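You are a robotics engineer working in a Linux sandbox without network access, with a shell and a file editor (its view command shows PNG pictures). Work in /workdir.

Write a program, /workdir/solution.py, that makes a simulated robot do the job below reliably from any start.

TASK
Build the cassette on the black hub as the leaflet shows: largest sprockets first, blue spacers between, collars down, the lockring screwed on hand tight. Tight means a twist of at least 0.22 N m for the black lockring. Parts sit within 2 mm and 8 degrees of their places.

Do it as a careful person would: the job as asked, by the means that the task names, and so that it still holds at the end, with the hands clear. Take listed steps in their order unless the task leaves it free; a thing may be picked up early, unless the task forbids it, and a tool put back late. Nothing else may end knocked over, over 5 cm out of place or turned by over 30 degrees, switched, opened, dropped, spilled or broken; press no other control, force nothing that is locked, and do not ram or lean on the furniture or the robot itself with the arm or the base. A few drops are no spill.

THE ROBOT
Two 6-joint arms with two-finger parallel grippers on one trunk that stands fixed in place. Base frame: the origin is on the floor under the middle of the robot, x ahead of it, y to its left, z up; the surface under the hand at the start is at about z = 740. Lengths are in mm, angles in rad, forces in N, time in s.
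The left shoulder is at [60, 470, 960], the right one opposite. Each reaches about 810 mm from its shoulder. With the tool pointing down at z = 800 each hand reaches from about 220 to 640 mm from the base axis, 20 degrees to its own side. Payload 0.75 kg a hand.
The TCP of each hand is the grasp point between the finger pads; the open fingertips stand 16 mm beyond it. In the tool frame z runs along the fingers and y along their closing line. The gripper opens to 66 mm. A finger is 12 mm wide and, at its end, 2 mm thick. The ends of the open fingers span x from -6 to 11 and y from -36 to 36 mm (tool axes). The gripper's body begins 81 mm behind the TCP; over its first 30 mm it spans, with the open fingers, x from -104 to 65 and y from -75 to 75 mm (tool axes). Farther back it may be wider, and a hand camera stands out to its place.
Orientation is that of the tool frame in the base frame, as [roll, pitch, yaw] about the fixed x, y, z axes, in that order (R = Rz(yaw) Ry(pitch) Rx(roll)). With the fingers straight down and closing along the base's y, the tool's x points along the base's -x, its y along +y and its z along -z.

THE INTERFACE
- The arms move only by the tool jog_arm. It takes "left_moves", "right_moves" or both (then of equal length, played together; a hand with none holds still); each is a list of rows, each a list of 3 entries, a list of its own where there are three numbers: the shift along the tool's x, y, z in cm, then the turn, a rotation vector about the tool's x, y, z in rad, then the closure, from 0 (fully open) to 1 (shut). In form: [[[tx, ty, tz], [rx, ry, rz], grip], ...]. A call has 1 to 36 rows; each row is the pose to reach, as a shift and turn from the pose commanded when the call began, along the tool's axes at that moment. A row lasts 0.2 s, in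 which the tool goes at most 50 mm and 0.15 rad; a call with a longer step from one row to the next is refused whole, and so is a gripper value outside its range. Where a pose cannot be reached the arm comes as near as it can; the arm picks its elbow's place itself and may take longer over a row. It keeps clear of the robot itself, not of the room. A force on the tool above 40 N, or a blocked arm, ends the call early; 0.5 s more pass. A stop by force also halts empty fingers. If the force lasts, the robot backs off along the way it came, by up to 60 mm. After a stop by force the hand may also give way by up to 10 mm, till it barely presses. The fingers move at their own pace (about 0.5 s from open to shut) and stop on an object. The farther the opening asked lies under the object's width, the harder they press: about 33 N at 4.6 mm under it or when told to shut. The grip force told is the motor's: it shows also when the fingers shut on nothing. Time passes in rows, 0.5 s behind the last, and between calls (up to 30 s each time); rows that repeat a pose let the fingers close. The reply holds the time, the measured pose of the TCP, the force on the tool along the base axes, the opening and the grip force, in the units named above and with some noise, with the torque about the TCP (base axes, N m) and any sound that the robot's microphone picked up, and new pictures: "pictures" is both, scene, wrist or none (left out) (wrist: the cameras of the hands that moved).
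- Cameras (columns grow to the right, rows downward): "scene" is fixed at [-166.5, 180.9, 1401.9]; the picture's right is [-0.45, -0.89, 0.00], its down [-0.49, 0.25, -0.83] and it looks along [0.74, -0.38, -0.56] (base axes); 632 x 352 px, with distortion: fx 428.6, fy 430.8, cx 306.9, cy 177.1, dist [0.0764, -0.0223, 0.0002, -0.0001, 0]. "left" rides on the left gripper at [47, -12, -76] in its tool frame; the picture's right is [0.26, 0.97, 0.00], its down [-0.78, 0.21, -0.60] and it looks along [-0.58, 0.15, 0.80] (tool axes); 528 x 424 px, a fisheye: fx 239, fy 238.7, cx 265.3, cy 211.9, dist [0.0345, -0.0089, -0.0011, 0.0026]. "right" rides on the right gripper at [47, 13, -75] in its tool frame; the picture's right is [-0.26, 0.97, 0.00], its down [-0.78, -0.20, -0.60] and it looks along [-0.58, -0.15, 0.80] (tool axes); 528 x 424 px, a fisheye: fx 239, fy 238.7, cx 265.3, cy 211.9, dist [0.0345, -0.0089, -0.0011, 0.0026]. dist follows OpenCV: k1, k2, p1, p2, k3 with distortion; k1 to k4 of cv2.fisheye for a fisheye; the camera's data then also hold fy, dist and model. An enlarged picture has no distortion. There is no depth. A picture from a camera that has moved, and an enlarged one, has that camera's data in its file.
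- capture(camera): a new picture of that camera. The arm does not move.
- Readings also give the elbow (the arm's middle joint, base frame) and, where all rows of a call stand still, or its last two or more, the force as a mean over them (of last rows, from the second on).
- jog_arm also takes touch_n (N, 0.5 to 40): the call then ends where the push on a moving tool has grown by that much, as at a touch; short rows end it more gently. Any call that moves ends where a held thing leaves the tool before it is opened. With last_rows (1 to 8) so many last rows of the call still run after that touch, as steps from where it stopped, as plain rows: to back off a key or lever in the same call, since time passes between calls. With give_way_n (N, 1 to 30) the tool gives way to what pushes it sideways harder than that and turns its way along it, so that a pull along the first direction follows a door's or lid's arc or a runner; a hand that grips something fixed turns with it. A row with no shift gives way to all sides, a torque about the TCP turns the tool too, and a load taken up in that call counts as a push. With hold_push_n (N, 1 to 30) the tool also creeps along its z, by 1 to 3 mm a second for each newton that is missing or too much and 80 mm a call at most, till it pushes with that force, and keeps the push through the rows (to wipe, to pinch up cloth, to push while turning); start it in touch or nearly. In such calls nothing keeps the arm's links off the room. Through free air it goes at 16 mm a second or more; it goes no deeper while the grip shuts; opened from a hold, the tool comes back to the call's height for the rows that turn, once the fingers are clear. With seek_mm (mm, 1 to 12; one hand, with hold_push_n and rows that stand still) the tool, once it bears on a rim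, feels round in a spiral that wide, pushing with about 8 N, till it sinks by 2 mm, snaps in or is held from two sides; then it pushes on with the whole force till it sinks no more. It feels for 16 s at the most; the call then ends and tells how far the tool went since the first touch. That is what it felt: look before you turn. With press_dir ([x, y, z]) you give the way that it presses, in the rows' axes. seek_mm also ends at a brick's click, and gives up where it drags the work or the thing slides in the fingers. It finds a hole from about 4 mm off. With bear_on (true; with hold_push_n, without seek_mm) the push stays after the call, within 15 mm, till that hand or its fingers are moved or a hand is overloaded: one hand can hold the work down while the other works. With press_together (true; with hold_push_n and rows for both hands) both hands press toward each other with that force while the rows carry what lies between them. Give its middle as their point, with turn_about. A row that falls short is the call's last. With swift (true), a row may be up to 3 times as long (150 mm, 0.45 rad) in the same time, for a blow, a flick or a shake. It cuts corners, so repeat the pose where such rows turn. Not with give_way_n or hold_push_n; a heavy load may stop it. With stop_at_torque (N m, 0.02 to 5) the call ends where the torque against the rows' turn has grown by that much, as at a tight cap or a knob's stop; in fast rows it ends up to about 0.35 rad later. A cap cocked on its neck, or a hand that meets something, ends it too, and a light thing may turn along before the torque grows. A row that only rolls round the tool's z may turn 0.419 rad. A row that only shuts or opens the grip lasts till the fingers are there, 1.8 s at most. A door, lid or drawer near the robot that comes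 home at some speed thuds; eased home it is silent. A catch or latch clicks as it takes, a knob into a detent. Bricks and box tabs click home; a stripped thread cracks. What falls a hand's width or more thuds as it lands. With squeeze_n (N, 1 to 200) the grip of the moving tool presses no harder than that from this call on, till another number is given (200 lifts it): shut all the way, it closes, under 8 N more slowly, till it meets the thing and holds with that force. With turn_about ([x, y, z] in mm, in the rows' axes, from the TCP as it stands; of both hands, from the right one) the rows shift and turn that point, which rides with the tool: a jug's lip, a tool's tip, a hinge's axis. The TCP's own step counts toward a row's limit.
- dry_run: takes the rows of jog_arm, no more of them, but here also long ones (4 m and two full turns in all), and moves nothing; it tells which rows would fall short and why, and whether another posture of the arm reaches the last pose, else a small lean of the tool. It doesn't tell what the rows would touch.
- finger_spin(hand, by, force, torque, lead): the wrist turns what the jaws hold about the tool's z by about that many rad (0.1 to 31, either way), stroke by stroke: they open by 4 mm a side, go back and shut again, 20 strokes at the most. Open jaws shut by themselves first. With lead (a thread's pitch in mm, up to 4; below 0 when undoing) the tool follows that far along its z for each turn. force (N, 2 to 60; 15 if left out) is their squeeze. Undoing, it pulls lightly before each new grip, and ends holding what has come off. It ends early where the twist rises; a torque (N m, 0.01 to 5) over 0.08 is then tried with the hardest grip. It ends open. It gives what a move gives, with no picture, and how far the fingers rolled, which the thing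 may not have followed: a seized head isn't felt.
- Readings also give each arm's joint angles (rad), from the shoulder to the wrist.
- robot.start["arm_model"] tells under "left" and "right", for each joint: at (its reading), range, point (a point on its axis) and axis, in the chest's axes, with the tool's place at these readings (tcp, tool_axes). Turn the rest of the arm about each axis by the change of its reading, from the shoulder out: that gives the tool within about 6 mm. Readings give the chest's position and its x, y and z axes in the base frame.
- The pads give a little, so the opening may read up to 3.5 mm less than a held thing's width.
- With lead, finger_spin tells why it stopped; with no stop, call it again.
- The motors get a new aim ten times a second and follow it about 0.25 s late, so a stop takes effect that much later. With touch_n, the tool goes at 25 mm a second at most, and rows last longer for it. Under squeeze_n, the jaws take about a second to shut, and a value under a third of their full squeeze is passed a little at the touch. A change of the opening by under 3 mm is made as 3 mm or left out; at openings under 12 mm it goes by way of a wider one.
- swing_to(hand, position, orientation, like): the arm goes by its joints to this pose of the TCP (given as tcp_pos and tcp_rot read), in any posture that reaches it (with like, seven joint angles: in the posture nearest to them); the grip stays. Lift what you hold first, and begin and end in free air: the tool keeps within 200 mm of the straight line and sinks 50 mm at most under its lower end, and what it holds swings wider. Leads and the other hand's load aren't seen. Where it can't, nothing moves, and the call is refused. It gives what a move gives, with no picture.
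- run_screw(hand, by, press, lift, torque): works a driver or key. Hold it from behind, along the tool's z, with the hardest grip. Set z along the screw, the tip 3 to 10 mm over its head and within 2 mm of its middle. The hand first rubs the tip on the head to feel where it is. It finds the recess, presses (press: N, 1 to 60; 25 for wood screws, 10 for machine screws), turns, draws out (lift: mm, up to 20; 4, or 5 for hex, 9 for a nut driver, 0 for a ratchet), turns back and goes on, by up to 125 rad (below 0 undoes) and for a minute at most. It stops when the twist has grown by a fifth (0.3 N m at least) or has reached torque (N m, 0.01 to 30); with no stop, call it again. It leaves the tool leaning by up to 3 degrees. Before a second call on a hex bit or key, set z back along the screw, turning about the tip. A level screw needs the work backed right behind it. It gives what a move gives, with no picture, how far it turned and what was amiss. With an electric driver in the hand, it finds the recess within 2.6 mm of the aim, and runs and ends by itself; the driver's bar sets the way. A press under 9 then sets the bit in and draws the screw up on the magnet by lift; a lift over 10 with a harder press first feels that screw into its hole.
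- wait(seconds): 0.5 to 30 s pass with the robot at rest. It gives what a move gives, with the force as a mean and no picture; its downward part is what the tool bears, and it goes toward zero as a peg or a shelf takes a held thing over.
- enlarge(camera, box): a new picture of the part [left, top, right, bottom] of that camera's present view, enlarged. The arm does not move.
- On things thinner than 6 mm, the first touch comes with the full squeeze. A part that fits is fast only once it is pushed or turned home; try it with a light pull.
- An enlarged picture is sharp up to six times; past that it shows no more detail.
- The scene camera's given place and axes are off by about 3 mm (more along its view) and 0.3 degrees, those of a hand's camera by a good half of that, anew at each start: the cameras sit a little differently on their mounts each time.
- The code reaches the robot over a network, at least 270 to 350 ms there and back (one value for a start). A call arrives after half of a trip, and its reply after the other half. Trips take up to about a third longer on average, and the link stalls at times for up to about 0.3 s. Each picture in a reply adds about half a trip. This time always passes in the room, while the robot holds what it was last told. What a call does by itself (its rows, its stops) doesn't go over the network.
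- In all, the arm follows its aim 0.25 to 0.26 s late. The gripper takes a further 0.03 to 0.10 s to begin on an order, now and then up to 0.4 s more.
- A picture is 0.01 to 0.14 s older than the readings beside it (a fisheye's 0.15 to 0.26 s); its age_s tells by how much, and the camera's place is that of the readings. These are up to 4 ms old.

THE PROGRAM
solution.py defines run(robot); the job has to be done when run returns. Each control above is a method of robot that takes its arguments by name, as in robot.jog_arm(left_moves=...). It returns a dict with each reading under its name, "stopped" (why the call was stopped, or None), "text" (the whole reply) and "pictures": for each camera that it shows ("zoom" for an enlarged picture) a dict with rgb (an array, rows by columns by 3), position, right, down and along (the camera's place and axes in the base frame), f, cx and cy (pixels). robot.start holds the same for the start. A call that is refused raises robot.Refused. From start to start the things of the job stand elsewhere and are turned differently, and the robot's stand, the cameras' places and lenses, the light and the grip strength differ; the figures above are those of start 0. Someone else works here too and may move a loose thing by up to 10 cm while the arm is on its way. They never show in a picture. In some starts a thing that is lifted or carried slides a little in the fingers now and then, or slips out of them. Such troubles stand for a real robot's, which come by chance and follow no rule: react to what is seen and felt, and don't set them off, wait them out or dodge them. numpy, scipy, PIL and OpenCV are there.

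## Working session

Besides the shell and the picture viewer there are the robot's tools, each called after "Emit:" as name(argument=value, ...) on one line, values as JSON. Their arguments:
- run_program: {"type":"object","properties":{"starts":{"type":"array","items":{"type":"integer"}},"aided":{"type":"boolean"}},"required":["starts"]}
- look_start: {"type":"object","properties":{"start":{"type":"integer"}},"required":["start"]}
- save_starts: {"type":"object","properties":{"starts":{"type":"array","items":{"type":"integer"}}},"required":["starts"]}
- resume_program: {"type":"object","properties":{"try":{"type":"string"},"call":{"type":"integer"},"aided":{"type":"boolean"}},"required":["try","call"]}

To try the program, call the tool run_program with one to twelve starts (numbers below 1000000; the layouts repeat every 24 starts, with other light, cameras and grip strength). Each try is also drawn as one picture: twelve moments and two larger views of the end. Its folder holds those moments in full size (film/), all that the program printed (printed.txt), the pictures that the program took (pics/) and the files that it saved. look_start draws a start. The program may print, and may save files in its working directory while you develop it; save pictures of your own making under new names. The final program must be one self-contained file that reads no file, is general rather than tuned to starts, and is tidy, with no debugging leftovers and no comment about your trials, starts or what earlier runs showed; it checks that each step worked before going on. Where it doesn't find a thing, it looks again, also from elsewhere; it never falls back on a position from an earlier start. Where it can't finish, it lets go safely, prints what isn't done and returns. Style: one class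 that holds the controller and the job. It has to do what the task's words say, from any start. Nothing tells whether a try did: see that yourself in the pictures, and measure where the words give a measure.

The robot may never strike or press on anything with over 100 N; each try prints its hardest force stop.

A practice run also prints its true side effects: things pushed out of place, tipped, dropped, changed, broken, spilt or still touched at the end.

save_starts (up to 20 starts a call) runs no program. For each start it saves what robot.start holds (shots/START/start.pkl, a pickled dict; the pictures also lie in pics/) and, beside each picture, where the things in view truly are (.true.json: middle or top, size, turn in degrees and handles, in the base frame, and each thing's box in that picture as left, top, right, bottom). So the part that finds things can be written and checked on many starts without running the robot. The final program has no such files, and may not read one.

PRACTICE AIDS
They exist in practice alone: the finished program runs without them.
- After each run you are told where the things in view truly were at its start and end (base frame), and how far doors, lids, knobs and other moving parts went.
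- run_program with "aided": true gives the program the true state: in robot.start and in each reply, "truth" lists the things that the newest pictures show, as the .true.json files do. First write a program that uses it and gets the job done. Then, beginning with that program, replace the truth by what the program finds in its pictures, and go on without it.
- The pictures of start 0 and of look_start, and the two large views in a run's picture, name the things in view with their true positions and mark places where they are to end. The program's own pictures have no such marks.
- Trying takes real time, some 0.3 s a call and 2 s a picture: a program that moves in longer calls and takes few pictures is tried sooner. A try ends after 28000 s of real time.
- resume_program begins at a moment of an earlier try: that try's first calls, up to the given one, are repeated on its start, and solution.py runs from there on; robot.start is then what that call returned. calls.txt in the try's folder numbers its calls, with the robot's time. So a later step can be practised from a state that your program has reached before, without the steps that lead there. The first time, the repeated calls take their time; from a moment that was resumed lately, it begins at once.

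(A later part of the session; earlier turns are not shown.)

```bash
cd /workdir && sed -n 330,640p src/n_job.py
```

```text
        """Where the middle of the held part's underside is, from the hub's top."""
        return carry(inverse(part.target) @ self.tool(part.hand) @ self.arms[part.hand].held, (0, 0, -part.height / 2))

    def measure_held(self, part, reach):
        """Finds the held part and the hub in one picture of the right camera."""
        arm, tool = self.arms[part.hand], self.tool(part.hand)
        guess = tool @ arm.held
        centre = guess[:3, 3] - (14 if part.kind == "lockring" else 4) * UP
        view = self.zoom("right", centre, max(part.radius + 5 + reach / 2, 34))
        view.covers = [hub_cover(self.hub)]
        T, share = find_part(view, part, deeper(view, guess, (-2, 0, 2)), reach, 4, [2, 2, 2, 0.01, 0.01])
        if share < 0.4 or part.teeth and reach > 5:
            say('    wide', share)  # dev
            pivots = [0] if part.hand == "left" else range(-20, 21, 10)
            guesses = [U for a in pivots for U in deeper(view, tool @ pivoted(arm.held, a * DEG), (-5, 0, 5))]
            T, share = max((T, share), find_part(view, part, guesses, 15, 20, [3, 3, 3, 0.05, 0.05]), key=second)
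        hub, hub_share = self.see_hub(view, [part_cover(part, T)])
        keep(view, 'held', part, T, hub)  # dev
        say('  held', (inverse(guess) @ T)[:3, 3], rotvec(inverse(guess) @ T) / DEG, share, 'hub', hub[:3, 3] - self.hub[:3, 3], hub_share)  # dev
        if share < GOOD_FIT:
            raise InterruptedError(f"the {part.name} is not to be seen in the fingers")
        arm.held = inverse(tool) @ T
        before = part.target @ turn_z(-part.heading)
        seen = hub_share > (0.3 if np.linalg.norm((hub - before)[:3, 3]) < 1.5 else 0.5)
        hub = hub if seen else before
        part.heading += 40 * DEG * round(rotvec(inverse(part.target) @ T)[2] / (40 * DEG))
        part.target = hub @ turn_z(part.heading)
        say('       off', self.offset(part), rotvec(inverse(part.target) @ T) / DEG)  # dev
        return seen

    def bring(self, part):
        """Carries the part over the hub and measures both."""
        hand, gap = part.hand, self.hover_gap(part)
        self.park(OTHER[hand])
        for first in (0, 90):
            part.heading = self.best_heading(part, inverse(self.arms[hand].held))[0]
            part.target = self.hub @ turn_z(part.heading)
            self.travel(hand, self.joints(hand, self.over_hub(part, gap + 12)))
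            self.glide(hand, self.over_hub(part, gap), 3)
            if hand == "left":
                top = self.hub[:3, 3]
                self.aim_camera("right", top + 5 * UP, [-UP] + self.slant_sights("right", top, 0.15, first), 150)
            if self.measure_held(part, 10):
                return
        raise InterruptedError("the freehub is not to be seen")

    def line_up(self, part):
        hand, middle = part.hand, self.arms[part.hand].held[:3, 3]
        self.glide(hand, self.over_hub(part, 8), 2)
        self.settle(hand, self.over_hub(part, 0), middle, 0.8, (2, 9), 5, 6)
        self.rest(hand)
        self.measure_held(part, 3)
        self.settle(hand, self.over_hub(part, -0.5), middle, 0.3, (0.5, 6), 3, 18)

    def press(self, part, depth, shifts):
        """Lowers the part by the shoulder alone till it would be depth mm deep, through these (x, y, twist) shifts."""
        hand, held = part.hand, self.arms[part.hand].held
        touch = self.over_hub(part, -0.5)
        higher = true_tool(hand, self.joints(hand, touch) - SHOULDER, self.errors[hand])
        sink = SHOULDER / (higher @ held - touch @ held)[2, 3]
        start, aims = -self.offset(part)[2], []
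        for k, (x, y, twist) in enumerate(shifts):
            T = part.target @ shift(x, y, part.height / 2 - 0.5) @ turn_z(twist) @ inverse(held)
            q = self.joints(hand, T) + sink * (min(start + k + 1, depth) - 0.5)
            aims.append(self.leading_aim(hand, q, SHOULDER * 10))
        self.play(hand, aims)
        say('  pressed', self.offset(part), self.reply[hand + '_ft_force'], self.opening(hand))  # dev

    def release_level(self, part):
        """How deep the held part's underside can go before the fingers meet the parts below."""
        if part.hand == "left":
            return part.release
        tips = carry(inverse(self.arms["right"].held), [(x, 0, FINGER_END) for x in FINGER_EDGES])
        return part.bottom + max(0.0, -part.height / 2 - tips[:, 2].min())

    def entered(self, part):
        """Whether the held part is past the chamfers at the top of the hub."""
        return self.offset(part)[2] < max(-3.0, self.release_level(part) + 1.0)

    def enter(self, part):
        """Presses the part onto the splines, with small circles if it does not go by itself."""
        self.press(part, 8, [(0, 0, 0)] * 12)
        centre, angles = np.zeros(2), np.arange(1, 13) * np.pi / 5
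        fade = np.minimum(1, np.arange(11, -1, -1) / 2)
        for radius in (1.0, 1.5, 2.0):
            if self.entered(part):
                break
            centre = 0.7 * centre - 2 * self.offset(part)[:2]
            circle_shifts = centre + radius * fade[:, None] * level(angles)[:, :2]
            self.press(part, 8, np.c_[circle_shifts, fade * radius * DEG * np.sin(2 * angles)])
        self.measure_held(part, 3)
        return self.entered(part) and np.linalg.norm(self.offset(part)[:2]) < 1.5

    def lower(self, part):
        """Takes the part down the splines as far as the fingers can go, or till it binds."""
        floor = self.release_level(part) + 0.5
        while self.offset(part)[2] > floor + 1:
            goal = max(floor, self.offset(part)[2] - 9)
            self.glide(part.hand, self.over_hub(part, goal), 1.5, rest=False)
            say('  lowered', goal, self.offset(part), self.reply[part.hand + '_ft_force'])  # dev
            if goal == floor or self.offset(part)[2] > goal + 4:
                break

    def slide_on(self, part):
        hand = part.hand
        self.bring(part)
        mark(self, 'brought ' + part.name)  # dev
        if not self.can_slide(part):
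            raise InterruptedError(f"the {part.name} has slid in the fingers")
        for _ in range(3):
            self.line_up(part)
            if self.enter(part):
                break
        else:
            raise InterruptedError(f"the {part.name} does not go onto the hub")
        self.lower(part)
        depth, width = self.offset(part)[2], self.opening(hand)
        self.count_as_fitted(part, part.heading)
        if hand == "left":
            self.let_go(hand, width + 8, (72 - part.grip) * BACKWARD)
        else:
            self.arms[hand].load = None
            self.grip(hand, width + 12)
            self.glide(hand, shift(0, 0, 14 - depth) @ self.tool(hand), 4)

    def count_as_fitted(self, part, heading):
        part.state, part.pose = "fitted", self.hub @ turn_z(heading) @ shift(0, 0, part.bottom + part.height / 2)

    def height_over_seat(self, part):
        """How far the highest side of the part on the hub is above its seat; None if the part cannot be made out."""
        top = self.hub[:3, 3]
        view = self.zoom("right", top + part.bottom * UP / 2, max(part.radius + 8, 38))
        hub, hub_share = self.see_hub(view, [])
        hub = hub if hub_share > 0.45 else self.hub
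        view.covers = [hub_cover(hub)]
        seat = hub @ inverse(self.hub) @ part.pose
        guesses = [shift(0, 0, z) @ seat for z in np.arange(-1, 2 - part.bottom)]
        T, share = find_part(view, part, guesses, 0.3, 1, [0.4, 0.4, 2, 0.05, 0.05])
        keep(view, 'seat', part, T, hub)  # dev
        off = inverse(seat) @ T
        say('  seat', off[:3, 3], rotvec(off) / DEG, share, 'hub', hub[:3, 3] - self.hub[:3, 3], hub_share)  # dev
        return off[2, 3] + 17 * np.linalg.norm(rotvec(off)[:2]) if share > 0.2 else None

    def push_down(self, part):
        """Pushes the part to its seat with the fingertips astride the hub."""
        top = self.hub[:3, 3]
        astride = pose(p=top) @ turn_z(outward("right", top)) @ pinch(14, 0, 0)
        self.park("left")
        self.grip("right", 39)
        self.travel("right", self.joints("right", shift(0, 0, 25) @ astride))
        self.glide("right", shift(0, 0, 8) @ astride, 3)
        self.settle("right", shift(0, 0, 6) @ astride, (0, 0, FINGER_END), 0.5, (-1, 3))
        self.glide("right", shift(0, 0, part.bottom + part.height - 4) @ astride, 1)
        self.glide("right", shift(0, 0, 14) @ astride, 4)

    def check_seat(self, part):
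        """Makes sure that the part is on the hub and all the way down."""
        top = self.hub[:3, 3]
        for attempt, first in enumerate((0, 50, -50, 0)):
            if attempt or part.hand == "left":
                self.park("left")
                self.aim_camera("right", top - 10 * UP, self.slant_sights("right", top, 0.6, first), 150)
            height = self.height_over_seat(part)
            if height is not None and -2 < height < (4.5 if part.kind == "spacer" else 1.5):
                return
            if height is not None and height > 0 and attempt in (1, 2):
                self.push_down(part)
        part.state = "lost"
        raise InterruptedError(f"the {part.name} is not on its seat")

    # ------------------------------------------------------------ screwing the lockring on

    def see_lockring(self, ring):
        """Measures the lockring on the hub; returns the height of its middle over the top of the freehub."""
        view = self.zoom("right", ring.pose[:3, 3], 30)
        T, share = find_part(view, ring, deeper(view, ring.pose, (-2, 0, 2)), 5, 0, [2, 2, 2, 0.01, 0.01])
        keep(view, 'ring', ring, T)  # dev
        say('  ring', (inverse(self.hub) @ T)[:3, 3], T[:3, 2], share)  # dev
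        if share < GOOD_FIT:
            ring.state = "lost"
            raise InterruptedError("the lockring is not to be seen on the hub")
        ring.pose = T
        return T[2, 3] - self.hub[2, 3]

    def round_lockring(self, ring, angle, lift=0.0):
        """The tool across the lockring's head, turned by angle degrees from the way that the arm points."""
        middle = ring.pose[:3, 3]
        return pose(p=middle + lift * UP) @ turn_z(outward("right", middle) + angle * DEG) @ pinch(14, 6.0, 2.1)

    def sweep(self, ring, start, end, lift, rest=True):
        """Turns the tool about the hub's axis; returns the twist that the wrist then feels (N m)."""
        angles = np.linspace(start, end, int(abs(end - start) / 7) + 2)[1:]
        self.follow("right", [self.joints("right", self.round_lockring(ring, a, lift)) for a in angles], rest)
        return -np.dot(self.reply["right_moment"], self.tool("right")[:3, 2])

    def tighten(self, ring):
        """Runs the lockring down with a light grip, which slips at the end, then twists it home with a firm one."""
        if np.linalg.norm(self.tool("right")[:2, 3] - ring.pose[:2, 3]) > 15 or self.opening("right") < 45:
            self.park("left")
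            self.grip("right", 52)
            self.travel("right", self.joints("right", self.round_lockring(ring, 0, 25)))
        self.glide("right", self.round_lockring(ring, 0), 3)
        self.sweep(ring, 0, STROKE, 0)
        heights, lift, firm = [], 0.0, False
        for stroke in range(24):
            if stroke % 3 == 0 or firm:
                heights.append(self.see_lockring(ring))
            if stroke > 8 and heights[-1] > max(heights[0] - 0.7, 3.2):
                ring.state = "found"
                raise InterruptedError("the lockring's thread has not taken")
            lift += 0.6 * (self.round_lockring(ring, STROKE) - self.tool("right"))[2, 3]
            self.settle("right", self.round_lockring(ring, STROKE), (0, 0, FINGER_END), 1.5, (-1.2, 1.5))
            if abs(self.grip("right", 0, 200 if firm else 20) - 2 * ring.radius + 1) > 2.5:
                raise InterruptedError("the fingers missed the lockring")
            angle, twists = STROKE, [0.0]
            while angle > -STROKE and twists[-1] < TIGHT:
                step = 4 if firm else 2 * STROKE
                twists.append(self.sweep(ring, angle, angle - step, lift - 1.5, rest=False))
                angle -= step
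            say('  stroke', stroke, firm, np.array(twists), self.reply['right_ft_force'][2], self.reply['right_gripper_force'])  # dev
            self.grip("right", 52)
            if firm and (twists[-1] >= TIGHT or np.sort(twists)[-3] >= TIGHT_ENOUGH):
                self.glide("right", self.round_lockring(ring, angle, 20), 4)
                if self.see_lockring(ring) > 3.2:
                    raise RuntimeError("the lockring is tight before it is down")
                return
            self.sweep(ring, angle, STROKE, lift)
            firm = twists[-1] > 0.17 or heights[-1] < 1.6
        raise InterruptedError("the lockring does not get tight")

    # ------------------------------------------------------------ the job

    def mount(self, part):
        """Takes one part from whatever state it is in to its place."""
        if part.state == "held":
            part.tries += 1
            if part.tries > 2:
                self.put_down(part)
        if part.state == "lost":
            self.search(part)
        if part.state in ("home", "found"):
            self.fetch(part)
        for _ in range(3):
            if part.state == "held" and not self.can_slide(part):
                self.hand_over(part)
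        if part.state == "held":
            self.slide_on(part)
        if part.kind == "lockring":
            self.tighten(part)
        else:
            self.check_seat(part)
        mark(self, 'done ' + part.name)  # dev

    def back_off(self):
        """Frees the hands after a trouble: an empty one opens and draws back, one that holds a part lifts it."""
        for hand, arm in sorted(self.arms.items(), key=lambda item: item[1].load is not None):
            if arm.load:
                self.lift(hand, 15 + max(0.0, 10 - carry(inverse(self.hub), arm.load.pose[:3, 3])[2])
                          * (np.linalg.norm((arm.load.pose - self.hub)[:2, 3]) < 20))
            elif self.tool(hand)[2, 3] < 1000:
                self.let_go(hand, max(self.opening(hand) + 12 * (arm.closure == 1), 12), 30 * BACKWARD)

    def insist(self, attempts, step, *arguments):
        for attempt in range(attempts):
            try:
                if attempt:
                    with suppress(InterruptedError):
                        self.back_off()
                return step(*arguments)
            except (InterruptedError, self.robot.Refused) as trouble:
                print("Trouble:", trouble)
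                say("TROUBLE", trouble)  # dev
                reason = trouble
        raise RuntimeError(reason)

    def clear_hands(self):
        for hand, arm in self.arms.items():
            if arm.load:
                self.put_down(arm.load)
            self.park(hand)

    def build(self):
        done = 0
        try:
            for hand in SIDE:
                self.fix_aim(hand, self.arms[hand].q)
            self.insist(4, self.survey)
            self.insist(4, self.find_hub)
            mark(self, 'surveyed')  # dev
            for part in self.parts:
                self.insist(12, self.mount, part)
                done += 1
            print("The cassette is built and its lockring is tight.")
        except RuntimeError as reason:
            print(f"Not done, because {reason}. Still to fit:", ", ".join(part.name for part in self.parts[done:]))
        if self.hub is not None:
            with suppress(RuntimeError):
                self.insist(3, self.clear_hands)


def run(robot):
    CassetteJob(robot).build()
```

```bash
cd /workdir && cat src/e_parts.py src/e_shape.py
```

```text
# ---------------------------------------------------------------- the parts, in the leaflet's order

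HUB_HEIGHT = 157.0
SPLINE_LENGTH = 35.0
PLATE = 1.8
FINGER_END = 16.0
FINGER_EDGES = (-3.5, 8.5)
OPEN_WIDTH = 66.0
BACKWARD = np.array([0.0, 0.0, -1.0])  # in the tool's axes
TOUCH_DOWN = 2.5  # how far the fingertips aim under a surface that they are to rest on
# The leans of a grasp from above, in degrees, and their worth.
LEANS = {14: 1.0, 0: 0.6, 22: 0.5, -14: 0.4, 30: 0.3, 38: 0.2, -28: 0.15, 46: 0.12, 54: 0.06}


def pitch_radius(teeth):
    return 6.35 / np.sin(np.pi / teeth)


def standing(name, teeth, height, slot, grip, release):
    """A sprocket in the holder, which the left hand slides on by its faces."""
    radius = pitch_radius(teeth) + 1.4
    return Record(name=name, kind="sprocket", teeth=teeth, radius=radius, height=height, bore=16.2, grip=grip,
                  release=release, hand="left", slab="holder", home=shift(slot, 0, 9.5 + radius) @ turn_y(np.pi / 2))


def lying(name, kind, teeth, peg):
    """A part on the peg board, which the right hand slides on by its rim."""
    radius, height, bore, rest = {"spacer": (20.75, 2.52, 18.0, 23.3), "lockring": (19.5, 14.0, 11.0, 17.0),
                                  "sprocket": (pitch_radius(max(teeth, 11)) + 1.4, 4.3, 16.2, 24.1)}[kind]
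    return Record(name=name, kind=kind, teeth=teeth, radius=radius, height=height, bore=bore, grip=bore - 4,
                  release=None, hand="right", slab="board", home=shift(*peg, rest))


def cassette_parts():
    """A part's frame lies in its middle, with z toward the lockring; rim is the z of its widest plate, and grip the
    fingertips' distance from its axis when they pinch its faces.  The other levels are those of its underside, from
    the top of the freehub: bottom when it is seated, release when the fingers can go no deeper."""
    parts = [standing("sprocket cluster", 30, 10.44, 41, 28, -33.5),
             lying("first spacer", "spacer", 0, (-85, -42)),
             standing("21-tooth sprocket", 21, PLATE, -40, 27, -9.5),
             lying("second spacer", "spacer", 0, (0, 42)),
             standing("19-tooth sprocket", 19, PLATE, 80, 26, -8.0),
             lying("third spacer", "spacer", 0, (85, -42)),
             standing("17-tooth sprocket", 17, PLATE, -80, 25, -6.0),
             standing("15-tooth sprocket", 15, 4.3, 0, 23.5, -6.0),
             lying("13-tooth sprocket", "sprocket", 13, (-85, 42)),
             lying("11-tooth sprocket", "sprocket", 11, (0, -42)),
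             lying("lockring", "lockring", 0, (85, 42))]
    stack = -SPLINE_LENGTH
    for part in parts:
        part.bottom, stack = (-2.6 if part.kind == "lockring" else stack), stack + part.height
        part.rim = {"spacer": 0.0, "lockring": 3.3, "sprocket": (part.height - PLATE) / 2}[part.kind]
        part.mass, part.rim = (0.3, -part.rim) if part.teeth == 30 else (0.002 * part.teeth, part.rim)
        part.state, part.pose, part.tried, part.tries = "home", None, [], 0
        part.grasps = sorted(face_grasps(part) + edge_grasps(part), key=lambda grasp: -grasp.worth)
    return parts


# A grasp has the tool's pose T in the part's frame, the width between the shut and between the open fingers, and
# the shift back, in the tool's axes, that frees them.  With one marked own, the part's hand can slide it on the hub.

def face_grasps(part):
    """Grasps across the part's thickness."""
    middle, width = (part.rim, PLATE) if part.teeth == 15 else (0.0, part.height)
    tool = shift(-part.grip - FINGER_END, 0, middle) @ turn_y(np.pi / 2)
    back = (part.radius - part.grip + 15) * BACKWARD
    return [Record(T=turn_z(a * DEG) @ tool @ turn_z(roll * DEG), kind="face", own=part.hand == "left", worth=worth,
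                   width=width, spread=part.height + gap, back=back, press=0.0, at_hub=None)
            for a in range(0, 360, 5) for roll in (-90, 90) for gap, worth in ((18, 1.0), (9, 0.5))]


def pinch(lean, height, floor):
    """The tool from above, closing along y and leaning by so many degrees toward x, with its pads centred on
    the point (0, 0, height) and their lowest corners at floor."""
    lean, depth = lean * DEG, height - floor
    inward = min(depth / np.tan(2 * abs(lean) + 1e-3), np.ptp(FINGER_EDGES) / 2 - depth * np.tan(abs(lean)))
    side, corner = (1, FINGER_EDGES[1]) if lean >= 0 else (-1, FINGER_EDGES[0])
    return shift(-side * inward, 0, floor) @ POINT_DOWN @ turn_y(-lean) @ shift(-corner, 0, -FINGER_END)


def edge_grasps(part):
    """Grasps from above or below, across the whole part or across its wall from the bore to the rim.  The fingers
    reach past the widest plate by some depth or, with none, down to what the part lies on; if that plate itself
    lies there, only upright fingers get a hold on it."""
    spans = []
    if 2 * part.radius < OPEN_WIDTH - 8:
        spans += [("rim", -part.radius, 36, depth, worth)
                  for depth, worth in ((3.1 if part.teeth else 4.0, 1.0), (None, 0.5))]
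    if part.kind != "lockring":
        spans += [("wall", part.bore - 2, part.teeth or 18, depth, worth)
                  for depth, worth in ((7.0, 0.5), (3.5, 0.25), (None, 0.25))]
    grasps = []
    for (kind, inner, count, depth, worth), side, lean in product(spans, (1, -1), LEANS):
        height, width = side * part.rim, part.radius - inner
        floor, press = (height - depth, 0.0) if depth else (-part.height / 2, TOUCH_DOWN)
        slant = np.tan(abs(lean) * DEG) * (kind == "wall")
        too_deep = floor < height - 10 or (part.height / 2 - height) * slant > 3.6 or (part.height / 2 - floor) * slant > 8
        if too_deep or lean and height - floor < 1:
            continue
        tool = shift(0, (part.radius + inner) / 2, -press) @ pinch(lean, height, floor)
        back = 30 * (BACKWARD if lean < 30 else UP @ tool[:3, :3])
        grasps += [Record(T=turn_z(a) @ (tool if side > 0 else POINT_DOWN @ tool), kind=kind,
                          own=kind == "rim" and side > 0, worth=worth * LEANS[lean], width=width,
                          spread=min(width + 16, OPEN_WIDTH), back=back, press=press, at_hub=None)
                   for a in np.arange(count) * 2 * np.pi / count - np.pi / 2]
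    return grasps


def hooks(part):
    """Poses of the shut fingers in the bore of a resting part, the deeper the better, in the form of grasps."""
    tip = np.array([(x, y, FINGER_END) for x in FINGER_EDGES for y in (-2, 2)])
    found = []
    for heading, lean, roll in product(range(0, 360, 20), (0, 14, 26, 38, 48), range(0, 360, 45)):
        R = turn_z(heading * DEG) @ POINT_DOWN @ turn_y(-lean * DEG) @ turn_z(roll * DEG)
        corners = carry(R, tip)
        lowest = corners[corners[:, 2].argmin()]
        point = np.r_[(lowest + corners.mean(0))[:2] / 2, lowest[2] + TOUCH_DOWN + part.height / 2]
        found += [Record(T=inverse(part.pose) @ pose(p=part.pose[:3, 3] - point - depth * UP) @ R, kind="hook",
                         own=False, worth=worth * (1 - lean / 100), width=0, spread=0, back=30 * UP @ R[:3, :3],
                         press=TOUCH_DOWN) for depth, worth in ((8, 1.0), (4, 0.7), (0, 0.4))]
    return found


def pivoted(held, angle):
    """A held part's pose after it has turned about the fingers' closing line."""
    return pose(turn_y(angle)[:3, :3] @ held[:3, :3], held[:3, 3])


def alike(A, B, degrees):
    return np.trace(A[:3, :3].T @ B[:3, :3]) > 1 + 2 * np.cos(degrees * DEG) and np.linalg.norm((A - B)[:3, 3]) < 30


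# ---------------------------------------------------------------- room to move

HAND_BALLS = np.array([[0, y, -85, 22] for y in (-58, -29, 0, 29, 58)]
                      + [[54, 0, -80, 25], [-60, 0, -122, 24], [-95, 0, -117, 30]]
                      + [[-3, 0, z, 38] for z in (-120, -160, -200)], float)
FINGER_TIPS = [len(HAND_BALLS) + k for k in (0, 1, 3, 4)]
FINGER_SKIN = np.array([(x, y, FINGER_END - back) for back in (0, 5, 10, 17, 25) for y in (0, 2.5 + 0.4 * back)
                        for x in np.linspace(FINGER_EDGES[0] - 0.4 * back, FINGER_EDGES[1] + 0.35 * back, 3)])
KEEP_OUT = [[0, 0, 0, 175, 600, 0, 835],  # the robot's stand and the feet of its arms
            [60, 470, 0, 0, 0, 65, 1000],
            [60, -470, 0, 0, 0, 65, 1000],
            [400, -760, 0, 600, 100, 0, 2000],  # the wall on the right
            [625, 300, 0, 55, 75, 0, 775],  # the next workplace: its tray, its hub and its parts
            [500, 435, 0, 0, 0, 50, 900],
            [570, 650, 0, 170, 130, 0, 800]]


def arm_balls(hand, q, errors, opening):
    """Balls (x, y, z, radius) that cover the forearm, the gripper and the fingers."""
    T = true_tool(hand, q, errors)
    elbow, wrist = links(hand, q)[0][:3, 3], carry(T, (0, 0, -HAND))
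    fingers = [[x, side * (opening / 2 + y), z, r] for side in (-1, 1)
               for x, y, z, r in ((2, 1, 11, 6), (0, 6, -8, 13), (0, 14, -40, 26))]
    balls = np.vstack([HAND_BALLS, fingers])
    forearm = [[*(elbow + share * (wrist - elbow)), 38] for share in np.linspace(0, 0.85, 6)]
    return np.vstack([np.c_[carry(T, balls[:, :3]), balls[:, 3]], forearm])


def finger_points(T, openings):
    """Points on the ends of both fingers at these openings, as balls of no size."""
    points = np.vstack([(FINGER_SKIN + (0, opening / 2, 0)) * (1, side, 1) for opening in openings for side in (-1, 1)])
    return np.c_[carry(T, points), np.zeros(len(points))]


def part_balls(part, T):
    rim = carry(T, (part.radius - 6) * level(np.linspace(0, 2 * np.pi, 20, endpoint=False)))
    return np.c_[rim, np.full(len(rim), max(6, part.height / 2 + 2))]


def bench_boxes(places, parts):
    """Boxes (x, y, heading, half length, half width, rounding, top) for the room, the slabs, pegs and slots."""
    boxes = KEEP_OUT + [[*places[name], slab.length / 2, slab.width / 2, 0, TABLE_Z + 10] for name, slab in SLABS.items()]
    for part in parts[:-1]:
        x, y = (slab_pose(places[part.slab]) @ part.home)[:2, 3]
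        sizes = ([(0, 0, 15.5, 24), (20, 7, 0, 22)] if part.slab == "board" else
                 [(12, 36, 0, 38)] if part.teeth == 30 else [(8, 30, 0, 26)])
        boxes += [[x, y, places[part.slab][2], *size[:3], TABLE_Z + size[3]] for size in sizes]
    return np.array(boxes)


def leaflet_front(places, parts):
    """The leaflet stands at the back of the bench, behind all that lies there."""
    corners = [carry(slab_pose(places[name]), np.array([(1, 1, 0), (1, -1, 0), (-1, 1, 0), (-1, -1, 0)])
                     * (slab.length / 2, slab.width / 2, 0))[:, 0].max() for name, slab in SLABS.items()]
    return max([578] + corners + [part.pose[0, 3] + part.radius for part in parts if part.state == "found"]) + 12


def beside(others, balls):
    return Record(balls=np.vstack([others.balls, balls]), boxes=others.boxes, front=others.front)


def gaps(balls, others):
    """Each ball's gap to the others' balls and boxes, the bench and the leaflet behind."""
    x, y, z, r = balls.T
    rounds = cdist(balls[:, :3], others.balls[:, :3]) - others.balls[:, 3]
    bx, by, heading, length, width, rounding, top = others.boxes.T[:, :, None]
    u, v = (np.abs((x - bx) * np.cos(a) + (y - by) * np.sin(a)) for a in (heading, heading + np.pi / 2))
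    boxes = outside(outside(u - length, v - width) - rounding, z - top)
    leaflet = np.maximum.reduce([0.9 * (others.front - x) + 0.42 * (z - TABLE_Z), z - 1010, -420 - y])
    return np.minimum.reduce([rounds.min(1), boxes.min(0), z - TABLE_Z, leaflet]) - r


def clearance(balls, others):
    return gaps(balls, others).min()


def overlap(part, T, others):
    """How deep, summed over its rim, the part at T lies in other things."""
    rim = carry(T, part.radius * level(np.arange(72) * 5 * DEG))
    return np.maximum(2 - gaps(np.c_[rim, np.zeros(len(rim))], others), 0).sum()


def outside(a, b):
    """The distance from a corner's solid, given those from its two faces."""
    return np.hypot(np.maximum(a, 0), np.maximum(b, 0)) + np.minimum(np.maximum(a, b), 0)


# ---------------------------------------------------------------- outlines of the hub and the parts
# An outline is an array of edge points, each with its place, its tangent and the normals of its two faces.

def edge_points(a, b, face, other, spacing):
    """Outline points spread along the straight edges from a to b."""
    rows = []
    for a, b, face, other in zip(*np.broadcast_arrays(a, b, face, other)):
        count = max(1, int(np.linalg.norm(b - a) / spacing))
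        rows += [[a + (b - a) * (k + 0.5) / count, unit(b - a), face, other] for k in range(count)]
    return np.array(rows)


def loop(corners, levels, spacing, hollow):
    """The edges of a wall on a closed polygon; levels lists (z, +1 or -1) for its top and bottom edges."""
    ends = np.roll(corners, -1, 0)
    out = np.cross(unit(ends - corners), -UP if hollow else UP)
    return np.vstack([edge_points(corners + z * UP, ends + z * UP, out, side * UP, spacing) for z, side in levels])


def wall(radii, angles, levels, spacing, hollow=False):
    return loop(np.asarray(radii, float)[..., None] * level(np.asarray(angles, float)), levels, spacing, hollow)


def circle(radius, levels, hollow=False, count=60):
    return wall(radius / np.cos(np.pi / count), np.arange(count) * 2 * np.pi / count, levels, 99, hollow)


def ninefold(outline):
    return np.vstack([outline @ turn_z(k * 40 * DEG)[:3, :3].T for k in range(9)])


def teeth_outline(teeth, levels):
    shares = np.array([0.0, 0.07, 0.14, 0.23, 0.32, 0.41, 0.5])
    heights = np.array([2.0, 2.0, 0.06, -1.37, -2.97, -3.65, -3.78])
    shares, heights = np.r_[-shares[:0:-1], shares[1:-1]], np.r_[heights[:0:-1], heights[1:-1]]
    angles = (np.arange(teeth)[:, None] + 0.5 + shares).ravel() * 2 * np.pi / teeth
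    return wall(np.tile(heights, teeth) + pitch_radius(teeth), angles, levels, 9)


def bore_outline(levels):
    angles = np.arange(9)[:, None] * 40 + np.array([-10.32, 0, 10.32, 10.32, 20, 29.68])
    return wall(np.tile([17.38] * 3 + [16.2] * 3, 9), angles.ravel() * DEG, levels, 1.3, True)


def window_outline(outer, levels):
    angles = np.linspace(7.11, 32.89, 5) * DEG
    return ninefold(wall([outer] * 5 + [24.08] * 5, np.r_[angles, angles[::-1]], levels, 3.5, True))


def hole_outline(centre, radius, levels):
    return ninefold(loop(radius * level(np.arange(12) * np.pi / 6) + (centre, 0, 0), levels, 9, True))


@lru_cache(None)
def part_outlines(kind, teeth, side):
    """The round or nine-fold features of a part, and its teeth, as they show from above (side 1) or below (-1)."""
    def faces(height):
        return [(height / 2, 1), (-height / 2, -1)]

    if kind == "spacer":
        return [np.vstack([circle(18.03, faces(2.7), True), circle(20.4, faces(2.7))])]
    if kind == "lockring":
        end = [circle(10.98, [(7, 1)], True)] if side > 0 else [circle(10.45, [(-7.5, -1)], True),
                                                                circle(12.95, [(-7.5, -1)])]
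        return [np.vstack(end + [circle(19.05, [(7, 1), (-0.36, -1)])])]
    if teeth == 30:
        windows = window_outline(39.62 if side > 0 else 51.73, [(5.22 * side, side), ((5.22 - PLATE) * side, -side)])
        rims = [teeth_outline(30, [(PLATE - 5.22, 1), (-5.22, -1)])]
        if side > 0:
            rims += [teeth_outline(27, [(PLATE / 2, 1)]), teeth_outline(24, [(5.22, 1)])]
        return [np.vstack([bore_outline(faces(10.44)), windows]), np.vstack(rims)]
    if teeth <= 15:
        inner = [bore_outline(faces(4.21))] + ([circle(20.38, [(-2.1, -1)])] if side < 0 else [])
        return [np.vstack(inner), teeth_outline(teeth, [(2.1, 1), (2.1 - PLATE, -1)])]
    both = faces(PLATE)
    holes = {21: window_outline(33.54, both), 19: hole_outline(27.26, 5.68, both), 17: hole_outline(25.25, 3.64, both)}
    return [np.vstack([bore_outline(both), holes[teeth]]), teeth_outline(teeth, both)]


@lru_cache(None)
def hub_outlines():
    """The round features of the freehub and its ribs; the origin is the middle of its top, a rib lies on x."""
    rounds = [circle(13.85, [(0, 1)], True), circle(15.3, [(0, 1)]),
              circle(6.99, [(3.02, 1)], count=36), circle(8.47, [(1.44, 1)], count=36)]
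    out, side = np.eye(3)[:2]
    ribs = [edge_points([[17.25, -2.64, -1.25]], [[17.25, 2.64, -1.25]], out, UP, 1.3)]
    for s in (-1, 1):
        corner = [[17.25, s * 2.64, -1.25]]
        ribs += [edge_points([[15.97, s * 1.48, 0]], corner, UP, s * side, 1.0),
                 edge_points(corner, [[17.25, s * 2.64, -12]], out, s * side, 2.5)]
    return np.vstack(rounds), ninefold(np.vstack(ribs))


def finger_corners(T, opening):
    """The corners of each finger; the first four are those of its tip."""
    return [carry(T, [[x, side * (opening / 2 + y), z] for x, y, z in (
        (-3, 0, 16), (7, 0, 16), (-3, 2, 16), (7, 2, 16), (-28, 4, -45), (28, 4, -45), (-28, 28, -42), (28, 28, -42))])
        for side in (-1, 1)]


def mask_fingers(view, fingers):
    free = np.ones(view.rgb.shape[:2], np.float32)
    for corners in fingers:
        if carry(inverse(view.T), corners)[:, 2].min() > 5:
            cv2.fillConvexPoly(free, cv2.convexHull(np.round(project(view, corners)).astype(np.int32)), 0)
    view.free = cv2.erode(free, np.ones((11, 11)), borderValue=0)
    view.covers, view.maps = [], {}


def mask_part(view, part):
    rim = carry(part.pose, (part.radius + 3) * level(np.arange(24) * 15 * DEG))
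    if carry(inverse(view.T), rim)[:, 2].min() > 5:
        cv2.fillConvexPoly(view.free, cv2.convexHull(np.round(project(view, rim)).astype(np.int32)), 0)


def part_cover(part, T):
    """A cover is a pile of flat rings that hides what lies behind it."""
    levels = (0, 7) if part.kind == "lockring" else (-part.height / 2, part.height / 2)
    return Record(T=T, levels=levels, inner=part.bore - 0.5, outer=part.radius)


def hub_cover(T):
    return Record(T=T, levels=np.arange(0, -SPLINE_LENGTH, -3), inner=0, outer=16.0)
```

```bash
cd /workdir && cat src/d_bench.py src/f_fit.py src/g_spot.py
```

```text
# ---------------------------------------------------------------- the boards and the hub's foot on the bench

SLABS = {"board": Record(length=236.6, width=144.2, height=7.5, colour="wood"),
         "holder": Record(length=210.7, width=100.5, height=6.6, colour="wood"),
         "foot": Record(length=118.3, width=88.0, height=6.5, colour="blue")}
SHADED_EDGE = 3.0  # the lowest millimetres of a slab's side are too dark to show its colour


def slab_pose(place):
    return shift(place[0], place[1], TABLE_Z) @ turn_z(place[2])


def slab_outline(slab, eye):
    """Points and tangents of a slab's outline as seen from eye, in the slab's own frame."""
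    points, tangents = [], []
    for k in range(4):
        out, along = level(k * np.pi / 2), level((k + 1) * np.pi / 2)
        depth, span = (slab.length, slab.width) if k % 2 == 0 else (slab.width, slab.length)
        t = np.linspace(-0.46, 0.46, 20)[:, None] * span
        points.append(out * depth / 2 + along * t + UP * (slab.height if eye @ out < depth / 2 else SHADED_EDGE))
        tangents.append(np.tile(along, (len(t), 1)))
    return np.vstack(points), np.vstack(tangents)


def slab_edges(view, name, place, reach):
    T = slab_pose(place)
    points, tangents = slab_outline(SLABS[name], carry(inverse(T), view.T[:3, 3]))
    edges = colour_edges(view, carry(T, points), tangents @ T[:3, :3].T, SLABS[name].colour, reach)
    edges.points = points
    return edges


def rectangle_match(evidence, slab, step):
    """For each pixel of a map, the best score and heading of the slab lying there with a free rim around it."""
    ticks = np.arange(-round(0.7 * slab.length / step), round(0.7 * slab.length / step) + 1) * step
    x, y = np.meshgrid(ticks, ticks)
    best, heading = np.full(evidence.shape, -9, np.float32), np.zeros(evidence.shape)
    for angle in np.arange(-180, 0, 4) * DEG:
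        u, v = x * np.cos(angle) + y * np.sin(angle), y * np.cos(angle) - x * np.sin(angle)
        outside = np.maximum(np.abs(u) - slab.length / 2, np.abs(v) - slab.width / 2)
        inner, rim = outside < -3, (outside > 3) & (outside < 18)
        kernel = inner / inner.sum() - 0.5 * rim / rim.sum()
        score = cv2.filter2D(evidence, -1, kernel.astype(np.float32), borderType=cv2.BORDER_CONSTANT)
        heading[score > best] = angle
        best = np.maximum(best, score)
    return best, heading


def find_slabs(views):
    """Rough places (x, y, heading) of the slabs that these views show, by name."""
    half, step = 500, 4.0
    centre = shift(450, -100, TABLE_Z + 7)
    maps = [plane_image(view, centre, half, step) for view in views]
    grey = [(m.mean(-1) > 0.45) & (np.abs(tint(m, "wood")) < 0.3) for m in maps]
    evidence = {colour: np.clip(sum((tint(m, colour) > 0.45) * (m.mean(-1) > 0.08) - 0.7 * g
                                    for m, g in zip(maps, grey)), -0.7, 1).astype(np.float32)
                for colour in ("wood", "blue")}
    ticks = np.arange(len(maps[0])) * step - half
    x, y = np.meshgrid(ticks + centre[0, 3], ticks + centre[1, 3])
    found = {}
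    for name, slab in SLABS.items():
        score, heading = rectangle_match(evidence[slab.colour], slab, step)
        for other in found.values():
            distance = np.hypot(x - other[0], y - other[1])
            score[(distance < 150) if slab.colour == "wood" else (distance > 400)] = -9
        k = np.unravel_index(np.argmax(score), score.shape)
        if score[k] > 0.45:
            found[name] = np.array([x[k], y[k], heading[k]])
    return found


def align_view(view, places):
    """Turns a view whose direction is some degrees off till the slabs cover their colours."""
    grid = np.array([(u, v, 0) for u in np.linspace(-0.46, 0.46, 12) for v in np.linspace(-0.45, 0.45, 7)])
    grey = (view.rgb.mean(-1) > 0.45) & (np.abs(tint(view.rgb, "wood")) < 0.3)
    layers = [(cv2.GaussianBlur((tint(view.rgb, SLABS[name].colour) > 0.45) - grey.astype(np.float32), (0, 0), 2),
               carry(slab_pose(place), grid * (SLABS[name].length, SLABS[name].width, 0)))
              for name, place in places.items()]
    tries = [view.T @ turn(np.array([a, b, c]) * DEG)
             for a in np.arange(-9, 9.1, 1.5) for b in np.arange(-9, 9.1, 1.5) for c in np.arange(-6, 6.1, 2)]
    view.T = max(tries, key=lambda T: sum(sample(image, project(view, points, T)).sum() for image, points in layers))


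def fit_slab(view, name, place):
    """Refines a slab's place in a view whose own place is known."""
    for reach in (10, 6, 3):
        edges = slab_edges(view, name, place, reach)
        place = place + solve(lambda x: edge_misses(view, carry(slab_pose(place + x), edges.points), edges),
                              np.zeros(3), np.array([20, 20, 0.2]), 0.4 + reach / 5)
    return place


def adjust_bench(views, places, errors, reaches):
    """Fits the arms' errors and the slabs' places to the outlines in all views; returns the outline points seen."""
    names, hands = list(places), sorted({view.hand for view in views})
    size = len(ERROR_MEAN)
    start = np.array([places[name] for name in names])
    spread = np.r_[np.tile(ERROR_SPREAD, len(hands)), np.tile([60, 60, 0.3], len(names))]
    x = np.r_[np.concatenate([errors[hand] - ERROR_MEAN for hand in hands]), np.zeros(start.size)]

    def unpack(x):
        return ({hand: ERROR_MEAN + x[k * size:(k + 1) * size] for k, hand in enumerate(hands)},
                dict(zip(names, start + x[len(hands) * size:].reshape(-1, 3))))

    def residual(x):
        arm_errors, slab_places = unpack(x)
        misses = []
        for view, found in zip(views, measured):
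            T = true_camera(view, arm_errors[view.hand])
            misses += [edge_misses(view, carry(slab_pose(slab_places[name]), edges.points), edges, T)
                       for name, edges in found.items()]
        return np.concatenate(misses)

    for reach in reaches:
        measured = [{name: slab_edges(view, name, places[name], reach) for name in names} for view in views]
        x = solve(residual, x, spread, 0.4 + reach / 5, rounds=1)
        for known, fitted in zip((errors, places), unpack(x)):
            known.update(fitted)
        for view in views:
            view.T = true_camera(view, errors[view.hand])
    return [{name: int((np.abs(edge_misses(view, carry(slab_pose(places[name]), edges.points), edges)) < 1).sum())
             for name, edges in found.items()} for view, found in zip(views, measured)]


# ---------------------------------------------------------------- finding a known outline in a picture

def edge_maps(view, step):
    """For eight directions, how clearly an edge of that direction shows in the picture, shrunk by step."""
    small, free = (cv2.resize(image, None, fx=1 / step, fy=1 / step, interpolation=cv2.INTER_AREA)
                   for image in (view.rgb, view.free))
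    gx, gy = (cv2.Sobel(np.sqrt(small + 0.05), -1, *order) for order in ((1, 0), (0, 1)))
    strength = [np.linalg.norm(np.cos(a) * gx + np.sin(a) * gy, axis=-1) for a in np.arange(8) * np.pi / 8]
    clear = [np.maximum(strength[k] - strength[(k + 4) % 8], 0) for k in range(8)]
    floor = 0.05 + 2 * np.median(strength[0])
    maps = [(c / (c + floor)).astype(np.float32) for c in clear]
    return free * np.array([cv2.GaussianBlur(m, (0, 0), 0.8) - cv2.GaussianBlur(m, (0, 0), 5) for m in maps])


def in_sight(view, outline, T):
    """Those points of the outline at T that face the camera, lie in the picture and are not covered."""
    sight = unit(carry(inverse(T), view.T[:3, 3]) - outline[:, 0])
    outline = outline[np.einsum("nij,nj->ni", outline[:, 2:], sight).max(1) > 0.1]
    points = carry(T, outline[:, 0])
    free = sample(view.free, project(view, points)) > 0.99
    for cover in view.covers:
        eye, local = carry(inverse(cover.T), view.T[:3, 3]), carry(inverse(cover.T), points)
        share = (np.array(cover.levels)[:, None] - eye[2]) / (local[:, 2] - eye[2])
        radius = np.linalg.norm((eye + share[..., None] * (local - eye))[..., :2], axis=-1)
        free &= ((share > 1) | (radius < cover.inner) | (radius > cover.outer)).all(0)
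    return outline[free]


def matches(view, outline, poses, reach, step=2):
    """These poses, each shifted across the line of sight by up to reach mm to where it fits best; the best first."""
    if step not in view.maps:
        view.maps[step] = edge_maps(view, step)
    distance = np.linalg.norm(poses[0][:3, 3] - view.T[:3, 3])
    span = int(reach * view.focal[0] / distance / step) + 1
    padded = np.pad(view.maps[step], ((0, 0), (span, span + 1), (span, span + 1)))
    windows = np.lib.stride_tricks.sliding_window_view(padded, (2 * span + 1,) * 2, (1, 2))
    found = []
    for T in poses:
        seen = in_sight(view, outline, T)
        pixels, normals = edge_normals(view, carry(T, seen[:, 0]), seen[:, 1] @ T[:3, :3].T)
        column, row = ((pixels + 0.5) / step).astype(int).T
        direction = np.round(np.arctan2(normals[:, 1], normals[:, 0]) * 8 / np.pi).astype(int) % 8
        score = windows[direction, row, column].sum(0) / (len(seen) + 0.1 * len(outline))
        found.append((score.max(), T, np.array(np.unravel_index(score.argmax(), score.shape))[::-1] - span))
    across = view.T[:3, :2].T
    for _, T, offset in sorted(found, key=lambda entry: -entry[0]):
        slope = project(view, T[:3, 3] + across) - project(view, T[:3, 3])
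        yield pose(p=np.linalg.solve(slope.T, step * offset) @ across) @ T


def match(view, outline, poses, reach):
    return next(matches(view, outline, poses, reach))


def outline_edges(view, outline, T, reach):
    """The edges in the picture that lie within reach pixels of the outline at T."""
    seen = in_sight(view, outline, T)
    pixels, normals = edge_normals(view, carry(T, seen[:, 0]), seen[:, 1] @ T[:3, :3].T)
    offsets = np.arange(-reach - 1.5, reach + 1.51, 0.5)
    line, along = pixels[:, None] + normals[:, None] * offsets[:, None], normals[:, None, ::-1] * (1, -1)
    left, right = sample(view.rgb, line - along), sample(view.rgb, line + along)
    rgb = (left + right) / 2
    strength = np.linalg.norm(rgb[:, 4:] - rgb[:, :-4], axis=-1)
    straight = np.linalg.norm(left - right, axis=-1)[:, 2:-2] < 0.6 * strength
    offset, peak = peaks(strength, offsets[2:-2], straight, reach)
    return Record(points=seen[:, 0], pixels=pixels + normals * offset[:, None], normals=normals, seen=peak > 0.035)


def refine(views, outline, T, spread, reaches=(4, 2.5, 1.5), prior=None):
    """Fits the outline's pose to the edges; returns it with the share of the outline that was confirmed."""
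    prior = T if prior is None else prior
    x = np.r_[(inverse(prior) @ T)[:3, 3], rotvec(inverse(prior) @ T)]
    for reach in reaches:
        found = [outline_edges(view, outline, nudged(prior, x), reach) for view in views]

        def residual(x):
            return np.concatenate([edge_misses(view, carry(nudged(prior, x), edges.points), edges)
                                   for view, edges in zip(views, found)])

        x = solve(residual, x, np.array(spread, float), 0.3 + reach / 4, rounds=2)
    count = sum(len(edges.points) for edges in found)
    return nudged(prior, x), (np.abs(residual(x)) < 0.8).sum() / (count + 0.1 * len(outline) * len(views))


def deeper(view, T, steps):
    """T moved along the line of sight by each of these distances."""
    return [pose(p=step * unit(T[:3, 3] - view.T[:3, 3])) @ T for step in steps]


def find_part(view, part, guesses, reach, twist, spread):
    """The part's pose in this view, within reach mm and twist degrees of one of the guesses, and how well it fits."""
    side = 1 if (view.T[:3, 3] - guesses[0][:3, 3]) @ guesses[0][:3, 2] > 0 else -1
    outlines = part_outlines(part.kind, part.teeth, side)
    whole = np.vstack(outlines)
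    twists = np.arange(-twist, twist + 0.1) * DEG if part.teeth else [0]
    if part.teeth and twist >= 20:
        rough = [match(view, outline, [T @ turn_z(a) for T in guesses for a in angles], reach)
                 for outline, angles in ((outlines[0], twists[::2]), (outlines[1], twists[::2] * 9 / part.teeth))]
        guesses = [rough[0] @ turn_z(k * 40 * DEG) for k in range(9)]
        guesses += [rough[1] @ turn_z(k * 2 * np.pi / part.teeth) for k in range(part.teeth)]
        T = match(view, whole, guesses, 1)
        T = match(view, whole, [U @ turn_z(a * DEG) for U in deeper(view, T, range(-4, 5, 2)) for a in (-1, 0, 1)], 1)
    else:
        T = match(view, whole, [T @ turn_z(a) for T in guesses for a in twists], reach)
    return refine([view], whole, T, np.r_[spread, 0.05 * bool(part.teeth)])


def rough_outline(part, side):
    """A part's outline about its widest plate, without the features that depend on the turn of its splines."""
    if part.teeth:
        return np.vstack([teeth_outline(part.teeth, [(0, side)]), circle(16.8, [(0, side)], True)])
    return part_outlines(part.kind, 0, side)[0] - np.outer((1, 0, 0, 0), part.rim * UP)


def levelled(T):
    axis = np.cross(T[:3, 2], UP) * np.sign(T[2, 2])
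    return pose(turn(unit(axis) * np.arccos(min(abs(T[2, 2]), 1)))[:3, :3] @ T[:3, :3], T[:3, 3])


def facing(view, T):
    return T if (view.T[:3, 3] - T[:3, 3]) @ T[:3, 2] > 0 else T @ TURN_OVER


def colour_fits(view, part, T):
    """Whether the part's face at T has the right colour."""
    ring = ((part.bore + 1 + min(part.radius, 21)) / 2 * level(np.arange(36) * 10 * DEG) + UP * part.height / 2)
    rgb = sample(view.rgb, project(view, carry(facing(view, T), ring)), 1.0)
    blue, dark = np.mean(tint(rgb, "blue") > 1) > 0.5, np.mean(rgb.max(1) < 0.6) > 0.5
    return {"spacer": blue, "lockring": dark and not blue, "sprocket": not blue}[part.kind]


def either_side(view, part, T, share):
    """The pose T and its fit or, if that fits clearly better, the same with the part turned over."""
    if part.height < 3:
        return T, share
    over = T @ shift(0, 0, part.rim) @ TURN_OVER @ shift(0, 0, -part.rim)
    over, other = find_part(view, part, deeper(view, over, (-2, 0, 2)), 2, 20, [3, 3, 3, 0.05, 0.05])
    return (over, other) if other > share + 0.05 else (T, share)


def close_in(view, part, guess):
    """The part's pose and its fit, from a guess of its widest plate that may be off and the wrong side up."""
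    twists = np.array([-1, 0, 1]) * np.pi / 3 / part.teeth if part.teeth else [0]
    tilts = [np.array([a, b, 0]) * DEG for a in range(-10, 11, 5) for b in range(-10, 11, 5)]
    fits = []
    for side, flip in ((1, np.eye(4)), (-1, TURN_OVER))[:1 + (part.height > 3)]:
        outline, T = rough_outline(part, side), facing(view, guess) @ flip
        for size in (1.0, 0.5):
            depths = [U for start in (T, levelled(T)) for U in deeper(view, start, size * np.arange(-15, 16, 3))]
            T = match(view, outline, [U @ turn_z(a) for U in depths for a in twists], 8 * size)
            T = match(view, outline, [T @ turn(size * tilt) for tilt in tilts], 2)
        fits.append(find_part(view, part, [T @ shift(0, 0, -part.rim)], 2, 20, [3, 3, 3, 0.05, 0.05]))
    T, share = either_side(view, part, *max(fits, key=second))
    edge_on = abs(T[:3, 2] @ unit(T[:3, 3] - view.T[:3, 3])) < 0.2
    sunk = T[2, 3] - part.radius * np.hypot(*T[:2, 2]) < TABLE_Z - 9
    return T, share if colour_fits(view, part, T) and not edge_on and not sunk else 0.0


def mirrored(view, T):
    """The other pose in which a flat ring at T has the same outline."""
    return pose(turn(np.pi * unit(T[:3, 3] - view.T[:3, 3]))[:3, :3] @ T[:3, :3] @ turn_z(np.pi)[:3, :3], T[:3, 3])


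def spot(view, part, point, reach):
    """The part's pose and its fit, if it rests in any way within reach mm of this point of a surface."""
    eye, guesses = view.T[:3, 3], []
    for k in np.arange(0.5, 170):
        tilt = np.arccos(1 - k / 170) if k > 1 else 0.0
        for lift in (2, 14):
            height = part.radius * np.sin(tilt) + lift
            centre = eye + (point + 15 * UP - eye) * (eye[2] - point[2] - height) / (eye[2] - point[2] - 15)
            T = facing(view, pose(p=centre) @ turn_z(2.4 * k) @ turn_y(tilt))
            if T[:3, 2] @ unit(eye - centre) > 0.3:
                guesses += [T @ turn_z(2 * np.pi / 3 * n / max(part.teeth, 1)) for n in range(3 if part.teeth else 1)]
    view.maps[4] = edge_maps(view, 4)
    unmasked = Record(**{**vars(view), "free": np.ones_like(view.free)})
    tried, fits = [], []
    for T in islice(matches(unmasked, rough_outline(part, 1), guesses, reach, 4), 150):
        if len(tried) < 7 and all(np.linalg.norm(T[:2, 3] - U[:2, 3]) > 12 or T[:3, 2] @ U[:3, 2] < 0.9 for U in tried):
            tried.append(T)
            fits.append(close_in(view, part, T))
    return max(fits, key=second)
```

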